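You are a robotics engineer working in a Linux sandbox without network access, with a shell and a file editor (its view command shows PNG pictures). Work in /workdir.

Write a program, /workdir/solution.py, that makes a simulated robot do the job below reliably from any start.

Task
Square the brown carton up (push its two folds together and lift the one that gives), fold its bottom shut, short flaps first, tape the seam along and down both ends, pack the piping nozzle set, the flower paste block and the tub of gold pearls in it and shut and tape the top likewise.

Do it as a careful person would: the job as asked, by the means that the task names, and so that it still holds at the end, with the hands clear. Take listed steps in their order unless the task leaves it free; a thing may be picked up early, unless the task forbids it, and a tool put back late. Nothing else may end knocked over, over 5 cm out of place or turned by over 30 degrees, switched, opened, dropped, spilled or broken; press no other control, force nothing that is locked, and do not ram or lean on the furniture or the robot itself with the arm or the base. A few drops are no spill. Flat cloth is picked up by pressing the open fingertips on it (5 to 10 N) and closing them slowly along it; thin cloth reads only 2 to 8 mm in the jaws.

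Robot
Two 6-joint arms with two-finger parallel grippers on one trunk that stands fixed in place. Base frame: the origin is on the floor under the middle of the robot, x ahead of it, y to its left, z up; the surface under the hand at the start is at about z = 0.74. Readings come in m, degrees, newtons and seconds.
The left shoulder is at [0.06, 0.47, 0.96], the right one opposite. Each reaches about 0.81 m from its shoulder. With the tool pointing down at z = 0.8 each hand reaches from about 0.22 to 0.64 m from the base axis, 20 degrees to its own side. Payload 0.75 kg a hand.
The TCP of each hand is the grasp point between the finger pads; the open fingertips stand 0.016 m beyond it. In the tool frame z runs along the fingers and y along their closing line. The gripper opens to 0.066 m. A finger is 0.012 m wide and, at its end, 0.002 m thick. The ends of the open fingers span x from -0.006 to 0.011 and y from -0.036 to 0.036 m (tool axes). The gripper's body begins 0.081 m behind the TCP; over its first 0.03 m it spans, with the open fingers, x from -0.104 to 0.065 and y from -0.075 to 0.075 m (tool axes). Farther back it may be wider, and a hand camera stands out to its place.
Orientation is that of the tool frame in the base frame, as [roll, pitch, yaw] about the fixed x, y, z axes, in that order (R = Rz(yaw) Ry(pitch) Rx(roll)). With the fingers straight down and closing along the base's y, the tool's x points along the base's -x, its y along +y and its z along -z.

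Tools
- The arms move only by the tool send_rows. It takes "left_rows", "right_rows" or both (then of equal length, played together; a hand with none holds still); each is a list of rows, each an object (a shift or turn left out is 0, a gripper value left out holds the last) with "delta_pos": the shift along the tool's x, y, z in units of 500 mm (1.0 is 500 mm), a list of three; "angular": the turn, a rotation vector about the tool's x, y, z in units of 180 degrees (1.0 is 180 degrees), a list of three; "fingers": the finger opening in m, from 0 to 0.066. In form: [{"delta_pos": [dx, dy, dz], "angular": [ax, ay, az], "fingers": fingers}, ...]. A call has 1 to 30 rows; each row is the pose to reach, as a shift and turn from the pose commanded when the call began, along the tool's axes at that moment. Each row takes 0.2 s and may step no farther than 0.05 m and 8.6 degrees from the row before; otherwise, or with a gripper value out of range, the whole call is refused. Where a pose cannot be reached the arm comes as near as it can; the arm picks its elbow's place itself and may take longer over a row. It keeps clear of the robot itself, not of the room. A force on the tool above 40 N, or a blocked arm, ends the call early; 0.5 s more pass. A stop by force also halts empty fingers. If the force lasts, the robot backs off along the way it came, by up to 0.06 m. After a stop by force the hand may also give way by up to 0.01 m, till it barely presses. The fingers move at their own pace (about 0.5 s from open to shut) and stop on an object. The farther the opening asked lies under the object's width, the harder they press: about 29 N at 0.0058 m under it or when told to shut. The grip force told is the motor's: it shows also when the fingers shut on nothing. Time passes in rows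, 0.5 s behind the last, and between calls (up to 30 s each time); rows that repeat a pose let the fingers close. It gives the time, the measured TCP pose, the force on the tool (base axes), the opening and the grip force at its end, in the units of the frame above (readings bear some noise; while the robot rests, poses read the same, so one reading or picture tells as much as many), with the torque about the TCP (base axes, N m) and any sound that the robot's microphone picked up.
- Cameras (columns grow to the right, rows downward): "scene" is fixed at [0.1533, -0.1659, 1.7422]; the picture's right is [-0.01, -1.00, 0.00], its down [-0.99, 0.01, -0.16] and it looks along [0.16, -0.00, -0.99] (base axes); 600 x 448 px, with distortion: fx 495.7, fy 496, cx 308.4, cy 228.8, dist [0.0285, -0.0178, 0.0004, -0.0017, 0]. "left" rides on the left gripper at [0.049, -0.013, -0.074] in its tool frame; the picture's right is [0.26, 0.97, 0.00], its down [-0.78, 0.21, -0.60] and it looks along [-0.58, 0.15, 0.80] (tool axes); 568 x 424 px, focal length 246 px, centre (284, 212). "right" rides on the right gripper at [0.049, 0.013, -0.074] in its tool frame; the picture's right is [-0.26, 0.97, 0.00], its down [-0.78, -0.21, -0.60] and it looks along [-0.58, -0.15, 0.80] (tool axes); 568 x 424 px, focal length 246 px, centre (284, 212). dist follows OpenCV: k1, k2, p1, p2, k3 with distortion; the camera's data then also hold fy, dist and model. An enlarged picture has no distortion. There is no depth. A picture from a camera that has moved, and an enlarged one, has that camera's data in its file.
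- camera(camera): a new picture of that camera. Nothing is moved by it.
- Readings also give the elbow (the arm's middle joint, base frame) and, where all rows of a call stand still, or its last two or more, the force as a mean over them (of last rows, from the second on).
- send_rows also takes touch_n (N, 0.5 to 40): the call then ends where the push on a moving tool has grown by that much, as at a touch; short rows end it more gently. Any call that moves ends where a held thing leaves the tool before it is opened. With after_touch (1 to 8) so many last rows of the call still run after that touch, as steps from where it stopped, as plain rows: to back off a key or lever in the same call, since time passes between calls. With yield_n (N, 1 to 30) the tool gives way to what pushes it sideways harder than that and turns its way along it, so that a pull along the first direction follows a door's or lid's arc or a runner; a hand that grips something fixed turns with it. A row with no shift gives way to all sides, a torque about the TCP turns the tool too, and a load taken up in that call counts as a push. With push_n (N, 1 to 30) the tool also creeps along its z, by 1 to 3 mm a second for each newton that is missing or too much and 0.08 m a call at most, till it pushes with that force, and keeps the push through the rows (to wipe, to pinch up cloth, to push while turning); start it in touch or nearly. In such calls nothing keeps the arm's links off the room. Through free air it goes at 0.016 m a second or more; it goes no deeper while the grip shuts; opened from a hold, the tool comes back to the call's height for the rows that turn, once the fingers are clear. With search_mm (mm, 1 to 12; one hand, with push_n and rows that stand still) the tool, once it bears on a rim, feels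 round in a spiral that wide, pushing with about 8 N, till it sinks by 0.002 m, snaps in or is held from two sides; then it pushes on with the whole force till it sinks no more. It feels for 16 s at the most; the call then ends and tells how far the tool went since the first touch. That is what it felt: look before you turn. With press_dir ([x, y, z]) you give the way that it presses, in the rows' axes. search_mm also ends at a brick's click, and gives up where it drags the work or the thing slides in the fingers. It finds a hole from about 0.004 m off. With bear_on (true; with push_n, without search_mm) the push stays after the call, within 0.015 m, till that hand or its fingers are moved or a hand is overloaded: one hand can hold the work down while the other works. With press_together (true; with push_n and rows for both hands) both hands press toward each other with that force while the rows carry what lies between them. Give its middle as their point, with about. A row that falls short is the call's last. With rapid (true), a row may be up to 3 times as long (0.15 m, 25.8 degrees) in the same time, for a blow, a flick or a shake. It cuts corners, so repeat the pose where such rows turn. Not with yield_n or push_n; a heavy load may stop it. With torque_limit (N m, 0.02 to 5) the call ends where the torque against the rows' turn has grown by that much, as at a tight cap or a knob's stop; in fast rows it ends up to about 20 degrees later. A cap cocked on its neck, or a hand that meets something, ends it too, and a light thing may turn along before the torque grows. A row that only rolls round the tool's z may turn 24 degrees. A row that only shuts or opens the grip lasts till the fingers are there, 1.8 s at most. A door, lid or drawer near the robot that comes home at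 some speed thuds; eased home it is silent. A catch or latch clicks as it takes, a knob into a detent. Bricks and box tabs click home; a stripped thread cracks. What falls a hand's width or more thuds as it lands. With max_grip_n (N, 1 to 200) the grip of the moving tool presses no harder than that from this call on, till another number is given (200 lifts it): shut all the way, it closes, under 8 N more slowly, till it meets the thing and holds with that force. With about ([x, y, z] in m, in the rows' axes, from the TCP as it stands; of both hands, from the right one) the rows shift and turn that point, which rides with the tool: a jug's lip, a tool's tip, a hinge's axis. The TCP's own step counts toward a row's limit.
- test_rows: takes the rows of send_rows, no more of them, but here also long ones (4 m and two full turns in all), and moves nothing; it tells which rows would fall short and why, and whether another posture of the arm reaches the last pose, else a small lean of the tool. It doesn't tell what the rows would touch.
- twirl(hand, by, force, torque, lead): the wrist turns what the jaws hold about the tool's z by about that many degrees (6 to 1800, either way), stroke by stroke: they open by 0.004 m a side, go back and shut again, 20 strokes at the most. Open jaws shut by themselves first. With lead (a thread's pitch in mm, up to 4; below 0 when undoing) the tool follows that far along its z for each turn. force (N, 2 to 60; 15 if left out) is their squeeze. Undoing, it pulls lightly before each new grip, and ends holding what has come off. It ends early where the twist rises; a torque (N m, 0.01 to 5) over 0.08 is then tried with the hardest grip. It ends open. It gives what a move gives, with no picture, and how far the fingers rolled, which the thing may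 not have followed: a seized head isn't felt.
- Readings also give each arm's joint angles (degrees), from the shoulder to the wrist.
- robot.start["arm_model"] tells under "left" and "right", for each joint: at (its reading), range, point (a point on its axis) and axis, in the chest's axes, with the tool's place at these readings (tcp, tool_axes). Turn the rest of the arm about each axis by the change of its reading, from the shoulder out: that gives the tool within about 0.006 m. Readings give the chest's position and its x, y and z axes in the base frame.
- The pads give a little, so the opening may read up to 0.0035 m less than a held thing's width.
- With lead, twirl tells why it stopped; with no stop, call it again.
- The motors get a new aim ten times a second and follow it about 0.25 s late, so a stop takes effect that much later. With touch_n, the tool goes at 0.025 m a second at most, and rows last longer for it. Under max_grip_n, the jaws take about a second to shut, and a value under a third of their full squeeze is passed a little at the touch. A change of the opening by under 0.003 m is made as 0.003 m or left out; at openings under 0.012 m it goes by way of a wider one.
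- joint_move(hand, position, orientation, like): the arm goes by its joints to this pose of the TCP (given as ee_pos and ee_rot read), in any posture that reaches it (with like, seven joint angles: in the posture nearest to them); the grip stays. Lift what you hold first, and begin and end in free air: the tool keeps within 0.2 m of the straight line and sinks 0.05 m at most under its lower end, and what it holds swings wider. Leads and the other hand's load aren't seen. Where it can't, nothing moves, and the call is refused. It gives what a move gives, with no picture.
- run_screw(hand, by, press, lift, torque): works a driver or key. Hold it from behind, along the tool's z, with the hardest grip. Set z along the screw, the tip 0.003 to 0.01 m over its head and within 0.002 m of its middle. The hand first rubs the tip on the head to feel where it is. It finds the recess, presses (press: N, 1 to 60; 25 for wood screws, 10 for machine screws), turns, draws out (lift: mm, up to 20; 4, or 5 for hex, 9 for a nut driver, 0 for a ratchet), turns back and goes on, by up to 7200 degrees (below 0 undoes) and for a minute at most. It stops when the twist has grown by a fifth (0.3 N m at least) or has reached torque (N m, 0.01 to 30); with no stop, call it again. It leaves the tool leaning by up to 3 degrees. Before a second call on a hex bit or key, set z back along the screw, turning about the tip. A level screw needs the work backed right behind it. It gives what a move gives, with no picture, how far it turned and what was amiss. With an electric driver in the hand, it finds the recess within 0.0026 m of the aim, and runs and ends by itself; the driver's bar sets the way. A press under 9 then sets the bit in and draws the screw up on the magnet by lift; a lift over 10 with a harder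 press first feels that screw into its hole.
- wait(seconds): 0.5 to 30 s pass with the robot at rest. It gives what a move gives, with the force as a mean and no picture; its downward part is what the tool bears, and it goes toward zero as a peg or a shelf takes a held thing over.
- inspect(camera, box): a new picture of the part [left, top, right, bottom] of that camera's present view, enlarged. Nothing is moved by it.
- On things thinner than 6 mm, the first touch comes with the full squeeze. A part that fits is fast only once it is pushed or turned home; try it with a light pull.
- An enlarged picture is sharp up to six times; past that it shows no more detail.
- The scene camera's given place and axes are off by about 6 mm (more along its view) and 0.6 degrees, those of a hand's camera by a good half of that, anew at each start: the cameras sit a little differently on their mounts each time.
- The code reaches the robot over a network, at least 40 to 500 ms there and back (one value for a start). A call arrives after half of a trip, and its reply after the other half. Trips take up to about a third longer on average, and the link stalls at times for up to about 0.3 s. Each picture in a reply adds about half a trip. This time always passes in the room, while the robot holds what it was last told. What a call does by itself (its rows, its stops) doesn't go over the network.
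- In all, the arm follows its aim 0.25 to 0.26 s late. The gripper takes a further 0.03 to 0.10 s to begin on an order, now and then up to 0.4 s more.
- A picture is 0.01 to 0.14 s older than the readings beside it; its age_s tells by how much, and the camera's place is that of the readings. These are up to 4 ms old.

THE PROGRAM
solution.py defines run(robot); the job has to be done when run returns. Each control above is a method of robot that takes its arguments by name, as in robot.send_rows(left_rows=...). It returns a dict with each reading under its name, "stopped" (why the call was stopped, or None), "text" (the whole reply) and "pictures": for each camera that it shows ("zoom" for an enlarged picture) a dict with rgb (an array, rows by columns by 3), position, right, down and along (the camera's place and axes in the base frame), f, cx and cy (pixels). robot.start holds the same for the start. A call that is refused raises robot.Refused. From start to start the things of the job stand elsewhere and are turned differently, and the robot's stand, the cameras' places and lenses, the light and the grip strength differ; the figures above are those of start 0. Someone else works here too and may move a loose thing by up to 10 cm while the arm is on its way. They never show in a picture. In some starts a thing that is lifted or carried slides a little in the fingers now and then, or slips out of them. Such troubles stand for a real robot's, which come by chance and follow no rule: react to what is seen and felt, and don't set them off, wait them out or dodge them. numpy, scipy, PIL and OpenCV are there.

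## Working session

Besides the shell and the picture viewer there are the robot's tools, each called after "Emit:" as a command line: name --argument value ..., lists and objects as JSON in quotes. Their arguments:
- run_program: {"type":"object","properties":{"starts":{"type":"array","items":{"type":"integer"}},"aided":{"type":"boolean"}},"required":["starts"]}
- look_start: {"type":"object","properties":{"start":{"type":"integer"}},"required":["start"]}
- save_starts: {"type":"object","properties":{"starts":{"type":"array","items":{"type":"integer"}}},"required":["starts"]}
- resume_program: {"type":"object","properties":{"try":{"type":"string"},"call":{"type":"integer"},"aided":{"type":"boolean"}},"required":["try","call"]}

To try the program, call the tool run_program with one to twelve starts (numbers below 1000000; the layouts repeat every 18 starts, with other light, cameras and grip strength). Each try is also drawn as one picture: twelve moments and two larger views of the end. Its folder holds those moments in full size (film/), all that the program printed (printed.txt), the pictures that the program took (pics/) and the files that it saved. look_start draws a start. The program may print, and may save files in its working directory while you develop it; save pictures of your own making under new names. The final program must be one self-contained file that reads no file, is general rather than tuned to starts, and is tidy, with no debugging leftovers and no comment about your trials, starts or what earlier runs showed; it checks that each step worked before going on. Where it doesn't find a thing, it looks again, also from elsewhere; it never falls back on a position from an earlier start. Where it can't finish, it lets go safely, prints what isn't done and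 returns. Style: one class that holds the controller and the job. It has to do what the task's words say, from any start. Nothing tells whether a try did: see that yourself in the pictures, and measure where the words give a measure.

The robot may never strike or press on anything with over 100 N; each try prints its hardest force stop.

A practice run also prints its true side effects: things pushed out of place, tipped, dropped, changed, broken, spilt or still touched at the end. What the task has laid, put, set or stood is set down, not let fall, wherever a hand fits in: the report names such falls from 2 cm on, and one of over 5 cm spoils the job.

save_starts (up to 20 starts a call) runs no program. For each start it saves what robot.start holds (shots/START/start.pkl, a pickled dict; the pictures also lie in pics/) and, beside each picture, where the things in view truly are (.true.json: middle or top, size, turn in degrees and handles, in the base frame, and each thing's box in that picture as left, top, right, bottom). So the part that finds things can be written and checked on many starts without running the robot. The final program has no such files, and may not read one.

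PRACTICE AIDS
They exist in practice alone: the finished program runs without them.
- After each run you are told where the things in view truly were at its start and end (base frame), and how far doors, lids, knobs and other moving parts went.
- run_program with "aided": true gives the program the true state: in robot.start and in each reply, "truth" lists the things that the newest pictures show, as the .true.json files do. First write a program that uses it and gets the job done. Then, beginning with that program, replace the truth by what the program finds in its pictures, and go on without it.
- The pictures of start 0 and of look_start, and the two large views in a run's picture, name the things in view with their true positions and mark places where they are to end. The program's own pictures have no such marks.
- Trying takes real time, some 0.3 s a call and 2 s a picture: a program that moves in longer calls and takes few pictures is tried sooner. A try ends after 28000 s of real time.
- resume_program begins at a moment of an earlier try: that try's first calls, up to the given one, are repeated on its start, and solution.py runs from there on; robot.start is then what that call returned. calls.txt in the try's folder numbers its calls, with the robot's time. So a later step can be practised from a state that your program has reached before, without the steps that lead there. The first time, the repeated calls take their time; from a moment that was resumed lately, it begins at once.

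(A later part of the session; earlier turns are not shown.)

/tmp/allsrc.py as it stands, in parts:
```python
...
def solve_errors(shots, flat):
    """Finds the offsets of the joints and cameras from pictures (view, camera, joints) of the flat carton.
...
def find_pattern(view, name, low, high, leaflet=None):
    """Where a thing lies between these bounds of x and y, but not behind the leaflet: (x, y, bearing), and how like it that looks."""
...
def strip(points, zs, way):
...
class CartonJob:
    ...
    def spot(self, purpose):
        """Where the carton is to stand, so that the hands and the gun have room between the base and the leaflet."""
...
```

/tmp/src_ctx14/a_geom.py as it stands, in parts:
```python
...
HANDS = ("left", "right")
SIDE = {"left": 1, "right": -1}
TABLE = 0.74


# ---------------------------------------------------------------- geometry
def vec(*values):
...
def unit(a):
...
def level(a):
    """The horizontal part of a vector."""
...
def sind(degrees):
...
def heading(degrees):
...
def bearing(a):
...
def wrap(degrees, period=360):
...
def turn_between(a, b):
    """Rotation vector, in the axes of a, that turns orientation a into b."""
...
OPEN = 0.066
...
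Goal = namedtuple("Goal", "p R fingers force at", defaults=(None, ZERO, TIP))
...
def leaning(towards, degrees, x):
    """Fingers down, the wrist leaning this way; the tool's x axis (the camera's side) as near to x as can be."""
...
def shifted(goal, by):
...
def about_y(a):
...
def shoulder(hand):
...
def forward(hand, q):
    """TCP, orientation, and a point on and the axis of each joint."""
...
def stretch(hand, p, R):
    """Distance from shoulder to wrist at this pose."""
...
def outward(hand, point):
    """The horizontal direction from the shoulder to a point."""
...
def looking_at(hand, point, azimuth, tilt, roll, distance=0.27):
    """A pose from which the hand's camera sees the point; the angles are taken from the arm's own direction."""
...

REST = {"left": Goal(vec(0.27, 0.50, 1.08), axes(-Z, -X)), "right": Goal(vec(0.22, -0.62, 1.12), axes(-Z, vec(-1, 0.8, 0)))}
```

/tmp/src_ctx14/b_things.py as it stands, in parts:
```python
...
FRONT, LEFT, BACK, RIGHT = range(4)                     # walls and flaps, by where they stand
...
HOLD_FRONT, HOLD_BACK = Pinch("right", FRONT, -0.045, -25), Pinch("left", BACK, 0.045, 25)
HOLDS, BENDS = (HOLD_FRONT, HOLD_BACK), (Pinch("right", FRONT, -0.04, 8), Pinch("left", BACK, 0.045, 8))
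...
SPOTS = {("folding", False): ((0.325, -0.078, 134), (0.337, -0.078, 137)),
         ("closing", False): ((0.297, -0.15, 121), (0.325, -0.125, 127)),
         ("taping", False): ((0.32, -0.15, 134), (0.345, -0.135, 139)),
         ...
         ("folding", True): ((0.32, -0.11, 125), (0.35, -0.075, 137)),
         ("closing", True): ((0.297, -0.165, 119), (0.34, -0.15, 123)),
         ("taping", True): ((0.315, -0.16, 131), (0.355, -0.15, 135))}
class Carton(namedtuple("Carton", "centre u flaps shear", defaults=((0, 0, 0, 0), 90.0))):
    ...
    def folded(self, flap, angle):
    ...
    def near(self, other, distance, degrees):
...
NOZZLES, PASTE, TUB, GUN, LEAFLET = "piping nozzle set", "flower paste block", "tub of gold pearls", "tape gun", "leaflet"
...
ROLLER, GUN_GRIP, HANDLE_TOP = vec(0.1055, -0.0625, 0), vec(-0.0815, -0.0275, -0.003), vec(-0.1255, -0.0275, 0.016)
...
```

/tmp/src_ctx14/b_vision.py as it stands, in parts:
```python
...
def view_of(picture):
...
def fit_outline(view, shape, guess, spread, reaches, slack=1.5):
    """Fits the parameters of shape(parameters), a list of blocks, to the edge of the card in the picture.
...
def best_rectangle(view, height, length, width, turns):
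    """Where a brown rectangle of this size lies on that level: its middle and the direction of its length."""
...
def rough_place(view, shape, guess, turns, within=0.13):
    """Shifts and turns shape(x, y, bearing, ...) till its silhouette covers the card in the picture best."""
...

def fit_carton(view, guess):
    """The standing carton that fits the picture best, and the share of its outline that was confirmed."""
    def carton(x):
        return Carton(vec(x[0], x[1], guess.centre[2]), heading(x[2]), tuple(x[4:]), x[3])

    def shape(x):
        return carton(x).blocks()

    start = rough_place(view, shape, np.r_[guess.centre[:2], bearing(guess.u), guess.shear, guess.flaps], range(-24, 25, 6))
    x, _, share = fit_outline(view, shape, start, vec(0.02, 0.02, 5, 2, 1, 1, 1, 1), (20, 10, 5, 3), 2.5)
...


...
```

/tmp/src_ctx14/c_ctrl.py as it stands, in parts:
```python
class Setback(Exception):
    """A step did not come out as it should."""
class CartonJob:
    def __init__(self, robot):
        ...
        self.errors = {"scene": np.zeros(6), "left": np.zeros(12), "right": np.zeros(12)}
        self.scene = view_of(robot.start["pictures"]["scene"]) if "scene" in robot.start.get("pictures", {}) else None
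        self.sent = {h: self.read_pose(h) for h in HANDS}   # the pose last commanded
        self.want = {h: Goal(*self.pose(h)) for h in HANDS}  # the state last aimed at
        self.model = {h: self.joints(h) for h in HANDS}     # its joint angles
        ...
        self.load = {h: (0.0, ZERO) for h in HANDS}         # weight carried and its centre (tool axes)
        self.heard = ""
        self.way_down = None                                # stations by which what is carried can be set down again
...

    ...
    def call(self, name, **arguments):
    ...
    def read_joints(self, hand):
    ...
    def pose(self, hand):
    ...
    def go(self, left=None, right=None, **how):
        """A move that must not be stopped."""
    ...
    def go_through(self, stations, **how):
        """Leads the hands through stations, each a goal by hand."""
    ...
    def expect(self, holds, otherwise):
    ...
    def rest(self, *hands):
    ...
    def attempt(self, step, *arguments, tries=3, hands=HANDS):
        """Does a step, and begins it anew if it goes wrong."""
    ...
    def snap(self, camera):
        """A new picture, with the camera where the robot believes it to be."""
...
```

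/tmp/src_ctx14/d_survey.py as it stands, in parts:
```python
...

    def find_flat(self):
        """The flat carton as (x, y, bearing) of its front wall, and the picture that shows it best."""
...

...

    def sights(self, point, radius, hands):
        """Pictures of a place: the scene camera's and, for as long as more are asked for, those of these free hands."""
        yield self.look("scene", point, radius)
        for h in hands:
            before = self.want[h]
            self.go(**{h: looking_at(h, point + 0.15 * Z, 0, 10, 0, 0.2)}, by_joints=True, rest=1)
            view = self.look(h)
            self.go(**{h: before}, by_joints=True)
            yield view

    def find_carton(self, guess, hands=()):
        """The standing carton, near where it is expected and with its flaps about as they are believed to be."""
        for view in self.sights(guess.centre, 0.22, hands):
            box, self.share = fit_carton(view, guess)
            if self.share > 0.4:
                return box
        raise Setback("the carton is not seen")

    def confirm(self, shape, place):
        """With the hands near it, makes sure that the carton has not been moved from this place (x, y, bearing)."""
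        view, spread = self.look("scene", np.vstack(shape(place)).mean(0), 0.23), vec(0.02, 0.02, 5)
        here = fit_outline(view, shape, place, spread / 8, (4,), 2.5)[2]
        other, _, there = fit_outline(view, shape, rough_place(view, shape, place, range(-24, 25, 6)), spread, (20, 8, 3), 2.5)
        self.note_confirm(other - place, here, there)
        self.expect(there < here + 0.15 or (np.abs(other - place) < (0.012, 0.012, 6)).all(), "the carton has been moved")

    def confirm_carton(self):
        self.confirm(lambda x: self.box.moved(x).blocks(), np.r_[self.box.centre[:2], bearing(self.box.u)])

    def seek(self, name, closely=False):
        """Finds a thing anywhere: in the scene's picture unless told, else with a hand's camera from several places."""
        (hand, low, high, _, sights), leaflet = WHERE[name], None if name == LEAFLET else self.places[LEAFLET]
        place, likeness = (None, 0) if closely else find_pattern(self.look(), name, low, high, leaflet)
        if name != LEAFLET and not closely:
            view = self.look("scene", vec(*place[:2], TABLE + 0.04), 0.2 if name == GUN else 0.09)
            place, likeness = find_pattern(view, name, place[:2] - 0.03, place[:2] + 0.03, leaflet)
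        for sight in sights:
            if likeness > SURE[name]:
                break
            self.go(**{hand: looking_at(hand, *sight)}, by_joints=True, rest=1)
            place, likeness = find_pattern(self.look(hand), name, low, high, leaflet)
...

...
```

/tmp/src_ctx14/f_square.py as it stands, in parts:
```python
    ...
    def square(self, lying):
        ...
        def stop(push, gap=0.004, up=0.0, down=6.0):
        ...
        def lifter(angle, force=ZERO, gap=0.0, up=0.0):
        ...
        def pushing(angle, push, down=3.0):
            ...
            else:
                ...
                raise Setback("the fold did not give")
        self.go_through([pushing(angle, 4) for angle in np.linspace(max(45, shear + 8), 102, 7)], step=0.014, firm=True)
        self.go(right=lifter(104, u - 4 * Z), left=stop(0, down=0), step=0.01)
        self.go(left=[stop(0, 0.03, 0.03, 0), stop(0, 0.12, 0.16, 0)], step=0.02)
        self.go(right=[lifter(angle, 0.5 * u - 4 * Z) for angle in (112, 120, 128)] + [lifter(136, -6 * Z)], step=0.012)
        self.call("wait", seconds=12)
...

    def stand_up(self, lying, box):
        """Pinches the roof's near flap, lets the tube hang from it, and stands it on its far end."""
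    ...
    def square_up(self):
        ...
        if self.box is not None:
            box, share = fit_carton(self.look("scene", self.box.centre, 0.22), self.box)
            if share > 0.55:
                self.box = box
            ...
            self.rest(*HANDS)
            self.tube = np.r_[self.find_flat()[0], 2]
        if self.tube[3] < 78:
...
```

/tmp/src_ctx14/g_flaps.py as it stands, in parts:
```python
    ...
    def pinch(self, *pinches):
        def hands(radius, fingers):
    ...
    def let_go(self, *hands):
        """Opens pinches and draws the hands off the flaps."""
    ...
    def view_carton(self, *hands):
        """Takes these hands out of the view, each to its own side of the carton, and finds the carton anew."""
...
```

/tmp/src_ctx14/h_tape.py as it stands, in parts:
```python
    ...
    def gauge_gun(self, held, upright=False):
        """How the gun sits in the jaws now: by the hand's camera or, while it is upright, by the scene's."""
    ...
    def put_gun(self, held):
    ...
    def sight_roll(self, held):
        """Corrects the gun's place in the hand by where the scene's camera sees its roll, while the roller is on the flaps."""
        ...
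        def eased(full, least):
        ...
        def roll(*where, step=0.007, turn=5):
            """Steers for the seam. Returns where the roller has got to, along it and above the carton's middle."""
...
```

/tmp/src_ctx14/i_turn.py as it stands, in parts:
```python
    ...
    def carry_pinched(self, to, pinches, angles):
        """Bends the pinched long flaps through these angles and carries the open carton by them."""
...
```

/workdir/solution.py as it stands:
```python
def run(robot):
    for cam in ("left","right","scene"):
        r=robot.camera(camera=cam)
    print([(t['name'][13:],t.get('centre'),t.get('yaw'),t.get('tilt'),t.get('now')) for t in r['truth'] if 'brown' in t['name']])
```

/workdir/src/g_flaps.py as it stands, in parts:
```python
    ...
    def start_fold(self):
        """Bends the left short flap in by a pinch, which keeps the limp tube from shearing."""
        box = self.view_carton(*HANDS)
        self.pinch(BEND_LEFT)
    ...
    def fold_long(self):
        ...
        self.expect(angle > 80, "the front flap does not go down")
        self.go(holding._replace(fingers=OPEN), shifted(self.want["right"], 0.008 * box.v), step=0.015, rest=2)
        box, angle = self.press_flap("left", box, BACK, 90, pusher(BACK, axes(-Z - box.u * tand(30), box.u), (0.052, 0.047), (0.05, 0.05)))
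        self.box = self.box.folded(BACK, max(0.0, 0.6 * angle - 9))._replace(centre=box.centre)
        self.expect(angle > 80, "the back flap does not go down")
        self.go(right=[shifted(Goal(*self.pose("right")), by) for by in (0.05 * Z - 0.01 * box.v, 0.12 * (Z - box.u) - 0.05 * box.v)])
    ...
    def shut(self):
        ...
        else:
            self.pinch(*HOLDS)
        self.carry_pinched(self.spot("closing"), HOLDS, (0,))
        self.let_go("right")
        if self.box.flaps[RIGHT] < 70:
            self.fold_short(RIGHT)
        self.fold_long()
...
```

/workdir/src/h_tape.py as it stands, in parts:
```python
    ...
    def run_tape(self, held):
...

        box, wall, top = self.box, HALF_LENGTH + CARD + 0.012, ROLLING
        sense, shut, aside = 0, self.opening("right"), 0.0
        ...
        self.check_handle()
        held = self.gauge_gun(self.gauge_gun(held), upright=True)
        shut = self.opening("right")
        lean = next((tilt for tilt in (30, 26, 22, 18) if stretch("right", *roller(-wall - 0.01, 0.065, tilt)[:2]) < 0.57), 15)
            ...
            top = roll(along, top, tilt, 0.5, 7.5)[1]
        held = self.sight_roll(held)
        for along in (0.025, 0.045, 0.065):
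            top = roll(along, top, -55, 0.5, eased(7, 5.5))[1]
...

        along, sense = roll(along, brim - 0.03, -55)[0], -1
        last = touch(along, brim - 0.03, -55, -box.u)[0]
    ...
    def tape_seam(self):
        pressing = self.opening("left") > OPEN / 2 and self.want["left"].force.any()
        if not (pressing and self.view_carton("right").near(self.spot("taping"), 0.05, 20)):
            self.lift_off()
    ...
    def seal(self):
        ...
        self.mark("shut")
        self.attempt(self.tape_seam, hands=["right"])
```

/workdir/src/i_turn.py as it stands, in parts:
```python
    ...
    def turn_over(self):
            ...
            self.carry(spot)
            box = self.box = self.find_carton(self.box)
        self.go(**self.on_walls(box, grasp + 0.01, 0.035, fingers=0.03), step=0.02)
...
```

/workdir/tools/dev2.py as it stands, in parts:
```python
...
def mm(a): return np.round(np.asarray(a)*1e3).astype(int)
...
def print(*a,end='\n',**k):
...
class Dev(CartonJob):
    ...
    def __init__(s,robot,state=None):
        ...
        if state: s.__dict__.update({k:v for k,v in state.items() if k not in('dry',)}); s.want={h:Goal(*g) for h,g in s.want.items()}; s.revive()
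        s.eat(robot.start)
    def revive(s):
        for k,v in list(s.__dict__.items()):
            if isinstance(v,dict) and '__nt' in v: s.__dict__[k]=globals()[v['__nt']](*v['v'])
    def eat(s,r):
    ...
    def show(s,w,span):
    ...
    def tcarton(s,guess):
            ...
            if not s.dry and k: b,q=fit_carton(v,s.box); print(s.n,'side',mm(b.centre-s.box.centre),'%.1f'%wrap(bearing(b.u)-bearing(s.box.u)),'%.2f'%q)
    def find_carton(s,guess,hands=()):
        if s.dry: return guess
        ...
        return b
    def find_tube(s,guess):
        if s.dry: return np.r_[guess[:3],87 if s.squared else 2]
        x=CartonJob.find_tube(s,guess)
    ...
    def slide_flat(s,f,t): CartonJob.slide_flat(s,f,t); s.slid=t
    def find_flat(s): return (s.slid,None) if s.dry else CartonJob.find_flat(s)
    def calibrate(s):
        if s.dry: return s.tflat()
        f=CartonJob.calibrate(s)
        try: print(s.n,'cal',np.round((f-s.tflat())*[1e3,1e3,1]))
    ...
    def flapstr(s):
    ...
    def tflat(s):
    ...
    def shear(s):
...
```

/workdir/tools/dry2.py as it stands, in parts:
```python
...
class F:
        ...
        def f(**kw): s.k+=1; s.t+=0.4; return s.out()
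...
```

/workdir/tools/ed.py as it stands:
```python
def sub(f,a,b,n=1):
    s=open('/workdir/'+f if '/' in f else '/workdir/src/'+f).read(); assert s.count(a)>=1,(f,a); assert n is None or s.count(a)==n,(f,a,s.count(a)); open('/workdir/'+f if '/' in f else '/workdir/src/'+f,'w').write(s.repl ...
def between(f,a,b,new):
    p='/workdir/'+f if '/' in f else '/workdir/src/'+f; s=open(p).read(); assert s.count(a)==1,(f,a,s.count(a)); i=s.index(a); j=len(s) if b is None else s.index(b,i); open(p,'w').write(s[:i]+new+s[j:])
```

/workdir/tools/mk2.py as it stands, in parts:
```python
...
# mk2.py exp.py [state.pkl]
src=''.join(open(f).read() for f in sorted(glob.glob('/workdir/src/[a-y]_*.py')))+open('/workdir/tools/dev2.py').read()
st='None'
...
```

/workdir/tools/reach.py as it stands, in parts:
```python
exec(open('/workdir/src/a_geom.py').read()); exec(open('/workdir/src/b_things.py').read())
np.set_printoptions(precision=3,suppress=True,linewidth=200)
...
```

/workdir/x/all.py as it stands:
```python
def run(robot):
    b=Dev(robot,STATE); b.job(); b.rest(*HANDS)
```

```bash
cd /workdir; python3 - <<'E'
exec(open('/workdir/tools/ed.py').read())
# ---- views
sub('a_geom.py','''REST = {''','''def overlooking(hand, point):
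    """A pose from which the hand's camera has the carton in the half of its picture that the fingers leave free."""
    way = outward(hand, point)
    p, R = level(point) + 1.18 * Z - np.interp(point[2], (TABLE, 0.8, 0.87), (0.21, 0.115, 0.075)) * way, leaning(-way, 10, -way)
    while stretch(hand, p, R) > 0.54:
        p = p - 0.01 * way
    return Goal(p, R, OPEN)


REST = {''')
sub('c_ctrl.py','''        self.scene = view_of(robot.start["pictures"]["scene"]) if "scene" in robot.start.get("pictures", {}) else None
''','''        self.scene = view_of(robot.start["pictures"]["scene"]) if "scene" in robot.start.get("pictures", {}) else None
        self.overhead = self.scene is None or unit(self.scene.p - vec(0.35, -0.05, 0.8))[2] > sind(60)   # else only the hands' cameras are used
''')
between('d_survey.py','    def find_flat(self):','    def confirm(self, shape','''    def sights(self, point, radius, hands):
        """Pictures of a place, for as long as more are asked for: the scene camera's, then those of these free hands."""
        if self.overhead:
            yield self.look("scene", point, radius)
        for h in sorted(hands, key=lambda h: np.linalg.norm(point - shoulder(h))):
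            before = self.want[h]
            self.go(**{h: overlooking(h, point)}, by_joints=True, rest=1)
            view = self.look(h)
            self.go(**{h: before}, by_joints=True)
            yield view

    def find(self, fit, point, radius, hands):
        """Looks at the carton till fit(view), which gives its place and the share of its outline found, convinces."""
        found = []
        for view in self.sights(point, radius, hands):
            found.append(fit(view))
            self.note_view(view, found[-1])
            if found[-1][1] > 0.6:
                break
        place, self.share = max(found, key=lambda f: f[1])
        self.expect(self.share > 0.35, "the carton is not seen")
        return place

    def find_flat(self, near):
        return self.find(fit_flat, vec(*near[:2], TABLE), 0.38, HANDS)

    def find_tube(self, guess):
        return self.find(lambda view: fit_tube(view, guess), vec(*guess[:2], TABLE + 0.05) - 0.04 * heading(guess[2]), 0.3, HANDS)

    def find_carton(self, guess, hands):
        """The standing carton, near where it is expected and with its flaps about as they are believed to be."""
        return self.find(lambda view: fit_carton(view, guess), guess.centre, 0.22, hands)

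    def calibrate(self):
        """Learns the offsets of joints and cameras by looking at the flat carton from several sides."""
        flat = self.find_flat(TABLE_MIDDLE)
        middle = vec(*flat[:2], TABLE + 0.005) - 0.075 * heading(flat[2])
        shots = [(self.look("scene", middle, 0.23), "scene", None)] if self.overhead else []
        for h in HANDS:
            for angles in SURVEY:
                self.go(**{h: looking_at(h, middle, *angles)}, by_joints=True, rest=1)
                shots.append((self.snap(h), h, self.read_joints(h)))
            self.rest(h)
        self.expect((np.abs(self.find_flat(TABLE_MIDDLE) - flat) < (0.008, 0.008, 2)).all(), "the carton was moved during the survey")
        errors, flat, sound = solve_errors(shots, flat)
        self.expect(sound, "the survey's pictures do not agree")
        for h in HANDS:
            self.model[h] = self.model[h] + errors[h][:6] - self.errors[h][:6]
            self.want[h] = Goal(*forward(h, self.model[h])[:2])
        self.errors = errors
        return flat

''')
sub('d_survey.py','''(x, y, bearing)."""
        view, spread =''','''(x, y, bearing)."""
        if not self.overhead:
            return
        view, spread =''')
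sub('d_survey.py','''        place, likeness = (None, 0) if closely else find_pattern(self.look(), name, low, high, leaflet)
        if name != LEAFLET and not closely:
            view = self.look("scene", vec(*place[:2], TABLE + 0.04), 0.2 if name == GUN else 0.09)
            place, likeness = find_pattern(view, name, place[:2] - 0.03, place[:2] + 0.03, leaflet)
''','''        place, likeness = None, 0
        if self.overhead and not closely:
            place, likeness = find_pattern(self.look(), name, low, high, leaflet)
            if name != LEAFLET:
                view = self.look("scene", vec(*place[:2], TABLE + 0.04), 0.2 if name == GUN else 0.09)
                place, likeness = find_pattern(view, name, place[:2] - 0.03, place[:2] + 0.03, leaflet)
''')
sub('a_geom.py','TABLE = 0.74\n','TABLE = 0.74\nTABLE_MIDDLE = np.array([0.39, -0.15])\n')
sub('b_vision.py','''def fit_carton(view, guess):''','''def fit_flat(view):
    """The flat carton, wherever it lies: x, y and bearing of its front wall, and the share of its outline that was confirmed."""
    middle, turn = best_rectangle(view, TABLE + 0.01, 0.36, 0.25, range(15, 150, 3))
    return fit_outline(view, flat_shape, np.r_[(middle + 0.075 * heading(turn))[:2], turn], vec(0.02, 0.02, 5), (25, 8, 3))[::2]


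def fit_tube(view, guess):
    """Likewise the carton on its front wall, flat or opened, with its shear."""
    fits = [fit_outline(view, lying_shape, rough_place(view, lying_shape, np.r_[guess[:3], shear], range(-24, 25, 6)),
                        vec(0.02, 0.02, 5, 20), (20, 8, 3), 2.5)[::2] for shear in (10, 45, 87)]
    flat, share = fit_flat(view)
    return max([fit for fit in fits if fit[0][3] > 15] + [(np.r_[flat, 2], share)], key=lambda fit: fit[1])


def fit_carton(view, guess):''')
sub('f_square.py','''            box, share = fit_carton(self.look("scene", self.box.centre, 0.22), self.box)
''','''            box, share = fit_carton(next(self.sights(self.box.centre, 0.22, HANDS)), self.box)
''')
sub('f_square.py','self.tube = np.r_[self.find_flat()[0], 2]','self.tube = np.r_[self.find_flat(target), 2]')
sub('i_turn.py','box = self.box = self.find_carton(self.box)','box = self.view_carton(*HANDS)')
# ---- square
sub('f_square.py','''        self.go_through([pushing(angle, 4) for angle in np.linspace(max(45, shear + 8), 102, 7)], step=0.014, firm=True)
        self.go(right=lifter(104, u - 4 * Z), left=stop(0, down=0), step=0.01)
''','''        angles = np.linspace(max(45, shear + 8), 102, 7)
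        self.go_through([pushing(angle, 4) for angle in angles[:4]], step=0.014, firm=True)
        # The fingertip may have stayed on top of the fold, into which it must not be forced.
        perch = np.clip(self.pose("right")[0][2] - self.want["right"].p[2] - 0.003, 0, 0.009)
        floor += perch
        self.go_through([pushing(angle, 4) for angle in angles[4:]], step=0.014, firm=True)
        self.show("perch %.1f" % (perch * 1e3), 0)
        self.go(right=lifter(104, u - 4 * Z, up=perch), left=stop(0, down=0), step=0.01)
''')
between('f_square.py','        self.go(right=[lifter(angle, 0.5 * u - 4 * Z) for','    def stand_up','''        self.go(right=[lifter(angle, 0.5 * u - 4 * Z, up=np.interp(angle, (104, 136), (perch, 0.008))) for angle in (112, 120, 128)]
                + [lifter(136, -6 * Z, up=0.008)], step=0.012)
        self.call("wait", seconds=12)
        self.show("bent", 0)
        self.go(right=[lifter(angle, gap=up / 2, up=up + perch / 2)
                       for angle, up in ((125, 0.006), (110, 0.009), (95, 0.015), (85, 0.04), (85, 0.08))], step=0.015)

''')
# ---- long flaps
sub('g_flaps.py','''        self.go(holding._replace(fingers=OPEN), shifted(self.want["right"], 0.008 * box.v), step=0.015, rest=2)
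''','''        # A firm press keeps the carton from turning while the back flap is pushed.
        firm = self.want["right"]._replace(p=level(self.want["right"].p) + self.pose("right")[0][2] * Z + 0.008 * box.v, force=-14 * Z)
        self.go(holding._replace(fingers=OPEN), firm, step=0.015, rest=2)
        self.show("firm", 0)
''')
sub('g_flaps.py','''        self.box = self.box.folded(BACK, max(0.0, 0.6 * angle - 9))._replace(centre=box.centre)
''','''        self.box = self.box._replace(centre=box.centre)
''')
sub('g_flaps.py','''        else:
            self.pinch(*HOLDS)
        self.carry_pinched(self.spot("closing"), HOLDS, (0,))
        self.let_go("right")
''','''        elif self.box.flaps[FRONT] < 20:
            self.pinch(*HOLDS)
        else:
            self.pinch(HOLD_BACK)
        if self.box.flaps[FRONT] < 20:
            self.carry_pinched(self.spot("closing"), HOLDS, (0,))
            self.let_go("right")
''')
sub('b_things.py','("closing", False): ((0.297, -0.15, 121), (0.325, -0.125, 127))','("closing", False): ((0.312, -0.15, 131), (0.34, -0.132, 136))')
sub('b_things.py','("closing", True): ((0.297, -0.165, 119), (0.34, -0.15, 123))','("closing", True): ((0.31, -0.16, 129), (0.352, -0.15, 133))')
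# ---- tape
sub('h_tape.py','''        box, wall, top = self.box''','''        def follow_swing():
            """The gun may swing between the pads; the hand's camera tells by how much."""
            nonlocal held, seen
            before, seen = seen, self.gauge_gun(seen)
            R = held[1] @ about_y(turn_between(before[1], seen[1])[1])
            held = held[0] + (held[1] - R) @ GUN_GRIP, R

        box, wall, top = self.box''')
sub('h_tape.py','''        held = self.gauge_gun(self.gauge_gun(held), upright=True)
''','''        seen = self.gauge_gun(held)
        if np.linalg.norm(seen[0] + seen[1] @ GUN_GRIP) > 0.017:
            self.put_gun(seen)
            raise Setback("the tape gun has slid in the jaws")
        held = self.gauge_gun(seen, upright=True) if self.overhead else seen
''')
sub('h_tape.py','''        held = self.sight_roll(held)
''','''        follow_swing()
        if self.overhead:
            held = self.sight_roll(held)
''')
between('h_tape.py','        along, sense = roll(along, brim - 0.03, -55)[0], -1','        self.heard = ""','''        last, sense = roll(along, brim - 0.03, -55)[0], -1
        follow_swing()
        aside += 0.004
        for _ in range(8):
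            along, last = last, roll(last, brim - 0.03, -55, -4)[0]
            if along - last < 0.003:
                break
        for down in np.linspace(0.031, 0.076, 6):
            last = min(last, roll(last, brim - down, -55, -eased(4.5, 3))[0] + 0.002)
''')
sub('h_tape.py','self.attempt(self.tape_seam, hands=["right"])','self.attempt(self.tape_seam, tries=4, hands=["right"])')
sub('h_tape.py','near(self.spot("taping"), 0.05, 20)','near(self.spot("taping"), 0.04, 13)')
# ---- dev
between('tools/dev2.py','    def find_carton(s,guess,hands=()):','    def find_tube(s,guess):','''    def note_view(s,view,f):
        s.views=getattr(s,'views',0)+1
        if view.f[0]<300 or f[1]<0.6: print('v%s%.2f'%('h' if view.f[0]<300 else 's',f[1]),end=' ')
    def find_carton(s,guess,hands):
        if s.dry:
            for v in s.sights(guess.centre,0.22,hands):
                if s.overhead: break
            return guess
        b=CartonJob.find_carton(s,guess,hands)
        try: t=s.tcarton(guess); print(s.n,'box',mm(b.centre[:2]),'g%.0f'%(bearing(b.u)-90),'err',mm(b.centre-t.centre),'%.1f'%wrap(bearing(b.u)-bearing(t.u)),'sh%.0f/%.0f'%(b.shear,t.shear),np.round(b.flaps).astype(int),'s%.2f'%s.share,s.flapstr())
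        except Exception as e: print(s.n,'box',mm(b.centre[:2]),'g%.0f'%(bearing(b.u)-90),'s%.2f'%s.share,'no truth')
        return b
    def look(s,*a,**k): return None if s.dry else CartonJob.look(s,*a,**k)
''')
sub('tools/dev2.py','def find_flat(s): return (s.slid,None) if s.dry else CartonJob.find_flat(s)','def find_flat(s,near): return s.slid if s.dry else CartonJob.find_flat(s,near)')
sub('tools/dev2.py',"        s.eat(robot.start)\n","        s.eat(robot.start)\n        if globals().get('SIDEWAYS'): s.overhead=False\n")
E
cat tools/dry2.py; python3 tools/mk2.py x/all.py; for n in 0 7 8 10; do echo == $n; python3 -W ignore tools/dry2.py start $n 2>&1 >/dev/null | cut -c1-200; done
```

```text
"""dry run of solution.py (new core). usage: dry2.py runs/X callno [v] | dry2.py start N [v]"""
import sys,pickle,runpy,numpy as np,os,json,glob
sys.path.insert(0,'/workdir/tools')
from body import *
from scipy.spatial.transform import Rotation as Rot
QLO=np.radians([-175,-104,2,-172,-105,-172]); QHI=np.radians([175,70,178,172,126,172])
G=runpy.run_path('/workdir/solution.py'); ST=G.get('STATE'); n=int(sys.argv[2]); fk,ik=G['forward'],G['inverse']
if sys.argv[1]=='start':
    last={k:v for k,v in pickle.load(open(f'/workdir/shots/{n}/start.pkl','rb')).items() if k!='pictures'}
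    last['truth']=[t for f in glob.glob(f'/workdir/shots/{n}/pics/*.true.json') for t in json.load(open(f))['things']]; n=0
else:
    log=[l for l in pickle.load(open(sys.argv[1]+'/log.pkl','rb')) if l[1] not in('camera','inspect')]; last=([l for l in log if l[0]<=n] or log[:1])[-1][3]
LF=next((t for t in (list(ST['truth'].values()) if ST else last.get('truth',[])) if t['name']=='carton leaflet'),None)
os.makedirs('/tmp/dry',exist_ok=True); os.chdir('/tmp/dry')
PICS=pickle.load(open(f'/workdir/shots/{sys.argv[2] if sys.argv[1]=="start" else 0}/start.pkl','rb'))['pictures']
class F:
    class Refused(Exception): pass
    def __init__(s):
        s.d=dict(last); s.d['truth']=list(ST['truth'].values()) if ST else last.get('truth',[])
        s.c={h:((ST.get('cmd') or ST['sent'])[h] if ST and ST["n"]==n else (np.array(last[h+'_ee_pos']),Rot.from_euler('xyz',last[h+'_ee_rot'],degrees=True).as_matrix())) for h in('left','right')}
        s.q={h:np.radians(np.delete(last[h+'_joint angles'],2)) for h in s.c}; s.k=n; s.t=0; s.start=s.out()
    def out(s):
        for h in s.c:
            s.d[h+'_ee_pos']=list(s.c[h][0]); s.d[h+'_ee_rot']=list(Rot.from_matrix(s.c[h][1]).as_euler('xyz',degrees=True)); s.d[h+'_joint angles']=list(np.insert(np.degrees(s.q[h]),2,0))
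        c=dict(rgb=np.zeros((448,600,3),np.uint8),position=np.array([.15,-.16,1.74]),right=np.array([0,-1.,0]),down=np.array([-.99,0,-.16]),along=np.array([.16,0,-.99]),f=495,cx=300,cy=224)
        return dict(s.d,clock=s.t,stopped=None,text='',pictures=dict(PICS,zoom=PICS['scene']))
    def send_rows(s,**kw):
        s.k+=1; S=dict(s.c); N=max(len(kw.get(h+'_rows') or []) for h in s.c); bad={}
        def note(k,v): bad[k]=min(bad.get(k,1e9),v)
        assert N<=30
        for i in range(N):
            for h in s.c:
                if not kw.get(h+'_rows'): continue
                r=kw[h+'_rows'][i]; p0,R0=S[h]
                p=p0+R0@np.array(r.get('delta_pos',[0,0,0]))*.5; R=R0@Rot.from_rotvec(np.array(r.get('angular',[0,0,0]))*np.pi).as_matrix()
                assert np.linalg.norm(p-s.c[h][0])<=.05 and np.degrees(Rot.from_matrix(R.T@s.c[h][1]).magnitude())<=8.6
                s.c[h]=(p,R); q=ik(h,p,R,s.q[h])
                if 'fingers' in r: s.d[h+'_opening']=r['fingers']
                if q[2]<np.radians(46): note(h[0]+' q3',np.degrees(q[2]))
                if abs(q[4])<np.radians(10): note(h[0]+' q5',abs(np.degrees(q[4])))
                for j in np.where((q<QLO)|(q>QHI))[0]: note(h[0]+' LIMIT q%d'%(j+1),-abs(np.degrees(q[j])))
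                if np.abs(q-s.q[h]).max()>0.45: note(h[0]+' jump',-np.degrees(np.abs(q-s.q[h]).max()))
                s.q[h]=q
            if i%2==0 or i==N-1:
                B={h:body(G,h,s.q[h],s.d[h+'_opening']) for h in s.c}; g=gap(B['left'],B['right'])
                if g<0.02: note('arms',g*1e3)
                for h in s.c:
                    if plate(B[h])<0.012: note(h[0]+' plate',plate(B[h])*1e3)
                    P=B[h][0]
                    if LF is not None:
                        a=np.radians(LF['yaw']+90); d=P[:,:2]-LF['centre'][:2]; x=d@[np.cos(a),np.sin(a)]; y=d@[-np.sin(a),np.cos(a)]
                        g=np.maximum(np.maximum((-0.097+(P[:,2]-0.74)*0.577-x)*0.866,np.abs(y)-0.21),P[:,2]-1.005)-B[h][1]
                        if g.min()<0.025: note(h[0]+' leaflet',g.min()*1e3)
                    z=(B[h][0][:,2]-B[h][1]).min()-0.74
                    if z<-0.005 or (B[h][0][:B[h][2]-60,2].min()<0.748): note(h[0]+' table',z*1e3)
        if bad: print('>>>',s.k,[f'{f.name}:{f.lineno}' for f in __import__('traceback').extract_stack() if 'solution' in f.filename and f.name not in('run','call','play','move','go','go_through','attempt')][-1:],{k:round(v) for k,v in bad.items()},file=sys.stderr if len(sys.argv)<4 else sys.stdout)
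        s.t+=0.8+0.2*N
        return s.out()
    def joint_move(s,hand,position,orientation,like=None):
        s.k+=1; s.t+=3; s.c[hand]=(np.array(position),Rot.from_euler('xyz',orientation,degrees=True).as_matrix()); s.q[hand]=ik(hand,*s.c[hand]); return s.out()
    def wait(s,seconds): s.k+=1; s.t+=seconds; return s.out()
    def __getattr__(s,k):
        def f(**kw): s.k+=1; s.t+=0.4; return s.out()
        return f
r=F(); o=sys.stdout
if len(sys.argv)<4: sys.stdout=open('/dev/null','w')
G['run'](r); print('dry ok, calls to',r.k,'sim s',round(r.t),file=o)
== 0
>>> 51 ['square:1396'] {'l table': -6}
>>> 52 ['square:1399'] {'l table': -6}
>>> 53 ['square:1399'] {'l table': -6}
>>> 54 ['square:1399'] {'l table': -6}
>>> 55 ['square:1399'] {'l table': -6}
>>> 56 ['square:1399'] {'l table': -6}
>>> 57 ['square:1399'] {'l table': -6}
>>> 58 ['square:1399'] {'l table': -6}
>>> 70 ['stand_up:1444'] {'l plate': 10}
>>> 102 ['fold_short:1562'] {'arms': 20}
>>> 125 ['fold_short:1562'] {'arms': 17}
Traceback (most recent call last):
  File "/workdir/tools/dry2.py", line 67, in <module>
    G['run'](r); print('dry ok, calls to',r.k,'sim s',round(r.t),file=o)
    ~~~~~~~~^^^
  File "/workdir/solution.py", line 2215, in run
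    try: _run(robot)
         ~~~~^^^^^^^
  File "/workdir/solution.py", line 2211, in run
    b=Dev(robot,STATE); b.job(); b.rest(*HANDS)
                        ~~~~~^^
  File "/workdir/solution.py", line 2205, in job
    s.stage=k; step(); s.stage=k+1; s.mark('')
               ~~~~^^
  File "/workdir/solution.py", line 1996, in seal_bottom
    self.seal()
    ~~~~~~~~~^^
  File "/workdir/solution.py", line 1888, in seal
    self.attempt(self.tape_seam, tries=4, hands=["right"])
    ~~~~~~~~~~~~^^^^^^^^^^^^^^^^^^^^^^^^^^^^^^^^^^^^^^^^^^
  File "/workdir/solution.py", line 1101, in attempt
    return step(*arguments)
  File "/workdir/solution.py", line 1882, in tape_seam
    self.check_tape()
    ~~~~~~~~~~~~~~~^^
  File "/workdir/solution.py", line 1859, in check_tape
    self.note_tape(hand, tape_contrast(view, np.array(seam), box.v), tape_contrast(view, end[0] - np.outer(np.arange(8) * 0.008, Z), box.v))
                         ~~~~~~~~~~~~~^^^^^^^^^^^^^^^^^^^^^^^^^^^^^
  File "/workdir/solution.py", line 578, in tape_contrast
    _, warm, green = tints(view)
                     ~~~~~^^^^^^
  File "/workdir/solution.py", line 428, in tints
    rgb = cv2.GaussianBlur(view.rgb.astype(np.float32), (0, 0), 0.7) + 3
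                           ^^^^^^^^
AttributeError: 'NoneType' object has no attribute 'rgb'
== 7
>>> 45 ['square:1396'] {'l table': -5}
>>> 46 ['square:1399'] {'l table': -5}
>>> 47 ['square:1399'] {'l table': -5}
>>> 48 ['square:1399'] {'l table': -5}
>>> 49 ['square:1399'] {'l table': -5}
>>> 50 ['square:1399'] {'l table': -5}
>>> 51 ['square:1399'] {'l table': -5}
>>> 52 ['square:1399'] {'l table': -5}
>>> 96 ['fold_short:1562'] {'arms': 20}
>>> 119 ['fold_short:1562'] {'arms': 18}
Traceback (most recent call last):
  File "/workdir/tools/dry2.py", line 67, in <module>
    G['run'](r); print('dry ok, calls to',r.k,'sim s',round(r.t),file=o)
    ~~~~~~~~^^^
  File "/workdir/solution.py", line 2215, in run
    try: _run(robot)
         ~~~~^^^^^^^
  File "/workdir/solution.py", line 2211, in run
    b=Dev(robot,STATE); b.job(); b.rest(*HANDS)
                        ~~~~~^^
  File "/workdir/solution.py", line 2205, in job
    s.stage=k; step(); s.stage=k+1; s.mark('')
               ~~~~^^
  File "/workdir/solution.py", line 1996, in seal_bottom
    self.seal()
    ~~~~~~~~~^^
  File "/workdir/solution.py", line 1888, in seal
    self.attempt(self.tape_seam, tries=4, hands=["right"])
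    ~~~~~~~~~~~~^^^^^^^^^^^^^^^^^^^^^^^^^^^^^^^^^^^^^^^^^^
  File "/workdir/solution.py", line 1101, in attempt
    return step(*arguments)
  File "/workdir/solution.py", line 1882, in tape_seam
    self.check_tape()
    ~~~~~~~~~~~~~~~^^
  File "/workdir/solution.py", line 1859, in check_tape
    self.note_tape(hand, tape_contrast(view, np.array(seam), box.v), tape_contrast(view, end[0] - np.outer(np.arange(8) * 0.008, Z), box.v))
                         ~~~~~~~~~~~~~^^^^^^^^^^^^^^^^^^^^^^^^^^^^^
  File "/workdir/solution.py", line 578, in tape_contrast
    _, warm, green = tints(view)
                     ~~~~~^^^^^^
  File "/workdir/solution.py", line 428, in tints
    rgb = cv2.GaussianBlur(view.rgb.astype(np.float32), (0, 0), 0.7) + 3
                           ^^^^^^^^
AttributeError: 'NoneType' object has no attribute 'rgb'
== 8
>>> 15 ['pick:1247'] {'l plate': 6}
>>> 16 ['grip:1026'] {'l plate': 6}
>>> 51 ['square:1396'] {'l table': -6}
>>> 52 ['square:1399'] {'l table': -6}
>>> 53 ['square:1399'] {'l table': -6}
>>> 54 ['square:1399'] {'l table': -6}
>>> 55 ['square:1399'] {'l table': -6}
>>> 56 ['square:1399'] {'l table': -6}
>>> 57 ['square:1399'] {'l table': -6}
>>> 58 ['square:1399'] {'l table': -6}
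>>> 70 ['stand_up:1444'] {'l plate': 10}
>>> 102 ['fold_short:1562'] {'arms': 20}
>>> 125 ['fold_short:1562'] {'arms': 17}
Traceback (most recent call last):
  File "/workdir/tools/dry2.py", line 67, in <module>
    G['run'](r); print('dry ok, calls to',r.k,'sim s',round(r.t),file=o)
    ~~~~~~~~^^^
  File "/workdir/solution.py", line 2215, in run
    try: _run(robot)
         ~~~~^^^^^^^
  File "/workdir/solution.py", line 2211, in run
    b=Dev(robot,STATE); b.job(); b.rest(*HANDS)
                        ~~~~~^^
  File "/workdir/solution.py", line 2205, in job
    s.stage=k; step(); s.stage=k+1; s.mark('')
               ~~~~^^
  File "/workdir/solution.py", line 1996, in seal_bottom
    self.seal()
    ~~~~~~~~~^^
  File "/workdir/solution.py", line 1888, in seal
    self.attempt(self.tape_seam, tries=4, hands=["right"])
    ~~~~~~~~~~~~^^^^^^^^^^^^^^^^^^^^^^^^^^^^^^^^^^^^^^^^^^
  File "/workdir/solution.py", line 1101, in attempt
    return step(*arguments)
  File "/workdir/solution.py", line 1882, in tape_seam
    self.check_tape()
    ~~~~~~~~~~~~~~~^^
  File "/workdir/solution.py", line 1859, in check_tape
    self.note_tape(hand, tape_contrast(view, np.array(seam), box.v), tape_contrast(view, end[0] - np.outer(np.arange(8) * 0.008, Z), box.v))
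                         ~~~~~~~~~~~~~^^^^^^^^^^^^^^^^^^^^^^^^^^^^^
  File "/workdir/solution.py", line 578, in tape_contrast
    _, warm, green = tints(view)
                     ~~~~~^^^^^^
  File "/workdir/solution.py", line 428, in tints
    rgb = cv2.GaussianBlur(view.rgb.astype(np.float32), (0, 0), 0.7) + 3
                           ^^^^^^^^
AttributeError: 'NoneType' object has no attribute 'rgb'
== 10
>>> 51 ['square:1396'] {'l table': -6}
>>> 52 ['square:1399'] {'l table': -6}
>>> 53 ['square:1399'] {'l table': -6}
>>> 54 ['square:1399'] {'l table': -6}
>>> 55 ['square:1399'] {'l table': -6}
>>> 56 ['square:1399'] {'l table': -6}
>>> 57 ['square:1399'] {'l table': -6}
>>> 58 ['square:1399'] {'l table': -6}
>>> 70 ['stand_up:1444'] {'l plate': 10}
>>> 102 ['fold_short:1562'] {'arms': 20}
>>> 125 ['fold_short:1562'] {'arms': 17}
Traceback (most recent call last):
  File "/workdir/tools/dry2.py", line 67, in <module>
    G['run'](r); print('dry ok, calls to',r.k,'sim s',round(r.t),file=o)
    ~~~~~~~~^^^
  File "/workdir/solution.py", line 2215, in run
    try: _run(robot)
         ~~~~^^^^^^^
  File "/workdir/solution.py", line 2211, in run
    b=Dev(robot,STATE); b.job(); b.rest(*HANDS)
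                        ~~~~~^^
  File "/workdir/solution.py", line 2205, in job
    s.stage=k; step(); s.stage=k+1; s.mark('')
               ~~~~^^
  File "/workdir/solution.py", line 1996, in seal_bottom
    self.seal()
    ~~~~~~~~~^^
  File "/workdir/solution.py", line 1888, in seal
    self.attempt(self.tape_seam, tries=4, hands=["right"])
    ~~~~~~~~~~~~^^^^^^^^^^^^^^^^^^^^^^^^^^^^^^^^^^^^^^^^^^
  File "/workdir/solution.py", line 1101, in attempt
    return step(*arguments)
  File "/workdir/solution.py", line 1882, in tape_seam
    self.check_tape()
    ~~~~~~~~~~~~~~~^^
  File "/workdir/solution.py", line 1859, in check_tape
    self.note_tape(hand, tape_contrast(view, np.array(seam), box.v), tape_contrast(view, end[0] - np.outer(np.arange(8) * 0.008, Z), box.v))
                         ~~~~~~~~~~~~~^^^^^^^^^^^^^^^^^^^^^^^^^^^^^
  File "/workdir/solution.py", line 578, in tape_contrast
    _, warm, green = tints(view)
                     ~~~~~^^^^^^
  File "/workdir/solution.py", line 428, in tints
    rgb = cv2.GaussianBlur(view.rgb.astype(np.float32), (0, 0), 0.7) + 3
                           ^^^^^^^^
AttributeError: 'NoneType' object has no attribute 'rgb'
```

```bash
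cd /workdir; python3 - <<'E'
exec(open('/workdir/tools/ed.py').read())
sub('tools/dev2.py',"    def look(s,*a,**k): return None if s.dry else CartonJob.look(s,*a,**k)\n","    def look(s,*a,**k): return s.scene if s.dry else CartonJob.look(s,*a,**k)\n")
sub('tools/dev2.py',"if globals().get('SIDEWAYS'): s.overhead=False","if s.dry and __import__('os').environ.get('SIDEWAYS'): s.overhead=False")
sub('tools/dev2.py',"        if s.dry: return np.r_[guess[:3],87 if s.squared else 2]","        if s.dry: list(s.sights(vec(*guess[:2],TABLE+0.05)-0.04*heading(guess[2]),.3,HANDS)); return np.r_[guess[:3],87 if s.squared else 2]")
sub('tools/dev2.py',"        if s.dry: return s.tflat()\n","        if s.dry: list(s.sights(vec(*TABLE_MIDDLE,TABLE),.3,HANDS)); return s.tflat()\n")
E
cat > tools/d.sh <<'E'
#!/bin/bash
for n in "$@"; do (python3 -W ignore /workdir/tools/dry2.py start $n 2>&1 >/dev/null | python3 -c "
import sys,re,ast
D={};rest=[]
for l in sys.stdin:
    m=re.match(r\">>> (\d+) \['(.*)'\] (.*)\",l)
    if not m: rest.append(l.strip()); continue
    for k,v in ast.literal_eval(m[3]).items():
        key=(m[2].split(':')[0],k); D.setdefault(key,[]).append((v,int(m[1])))
print('== $n:','; '.join(f'{f} {k} {min(v)[0]}@{min(v)[1]}' for (f,k),v in D.items() if not(k=='l table' and f=='square')),*rest[-3:])
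") & 
(( $(jobs -r | wc -l) >= 2 )) && wait -n; done; wait
E
chmod +x tools/d.sh; python3 tools/mk2.py x/all.py; SIDEWAYS=1 tools/d.sh 0 7 8 10
```

```text
== 0: stand_up l plate 10@82; fold_short arms 15@399
== 7: fold_short arms 14@393
== 8: pick l plate 6@19; grip l plate 6@20; stand_up l plate 10@82; fold_short arms 15@397
== 10: sights r q3 42@4; rest r q3 44@7; stand_up l plate 10@82; fold_short arms 14@398
```

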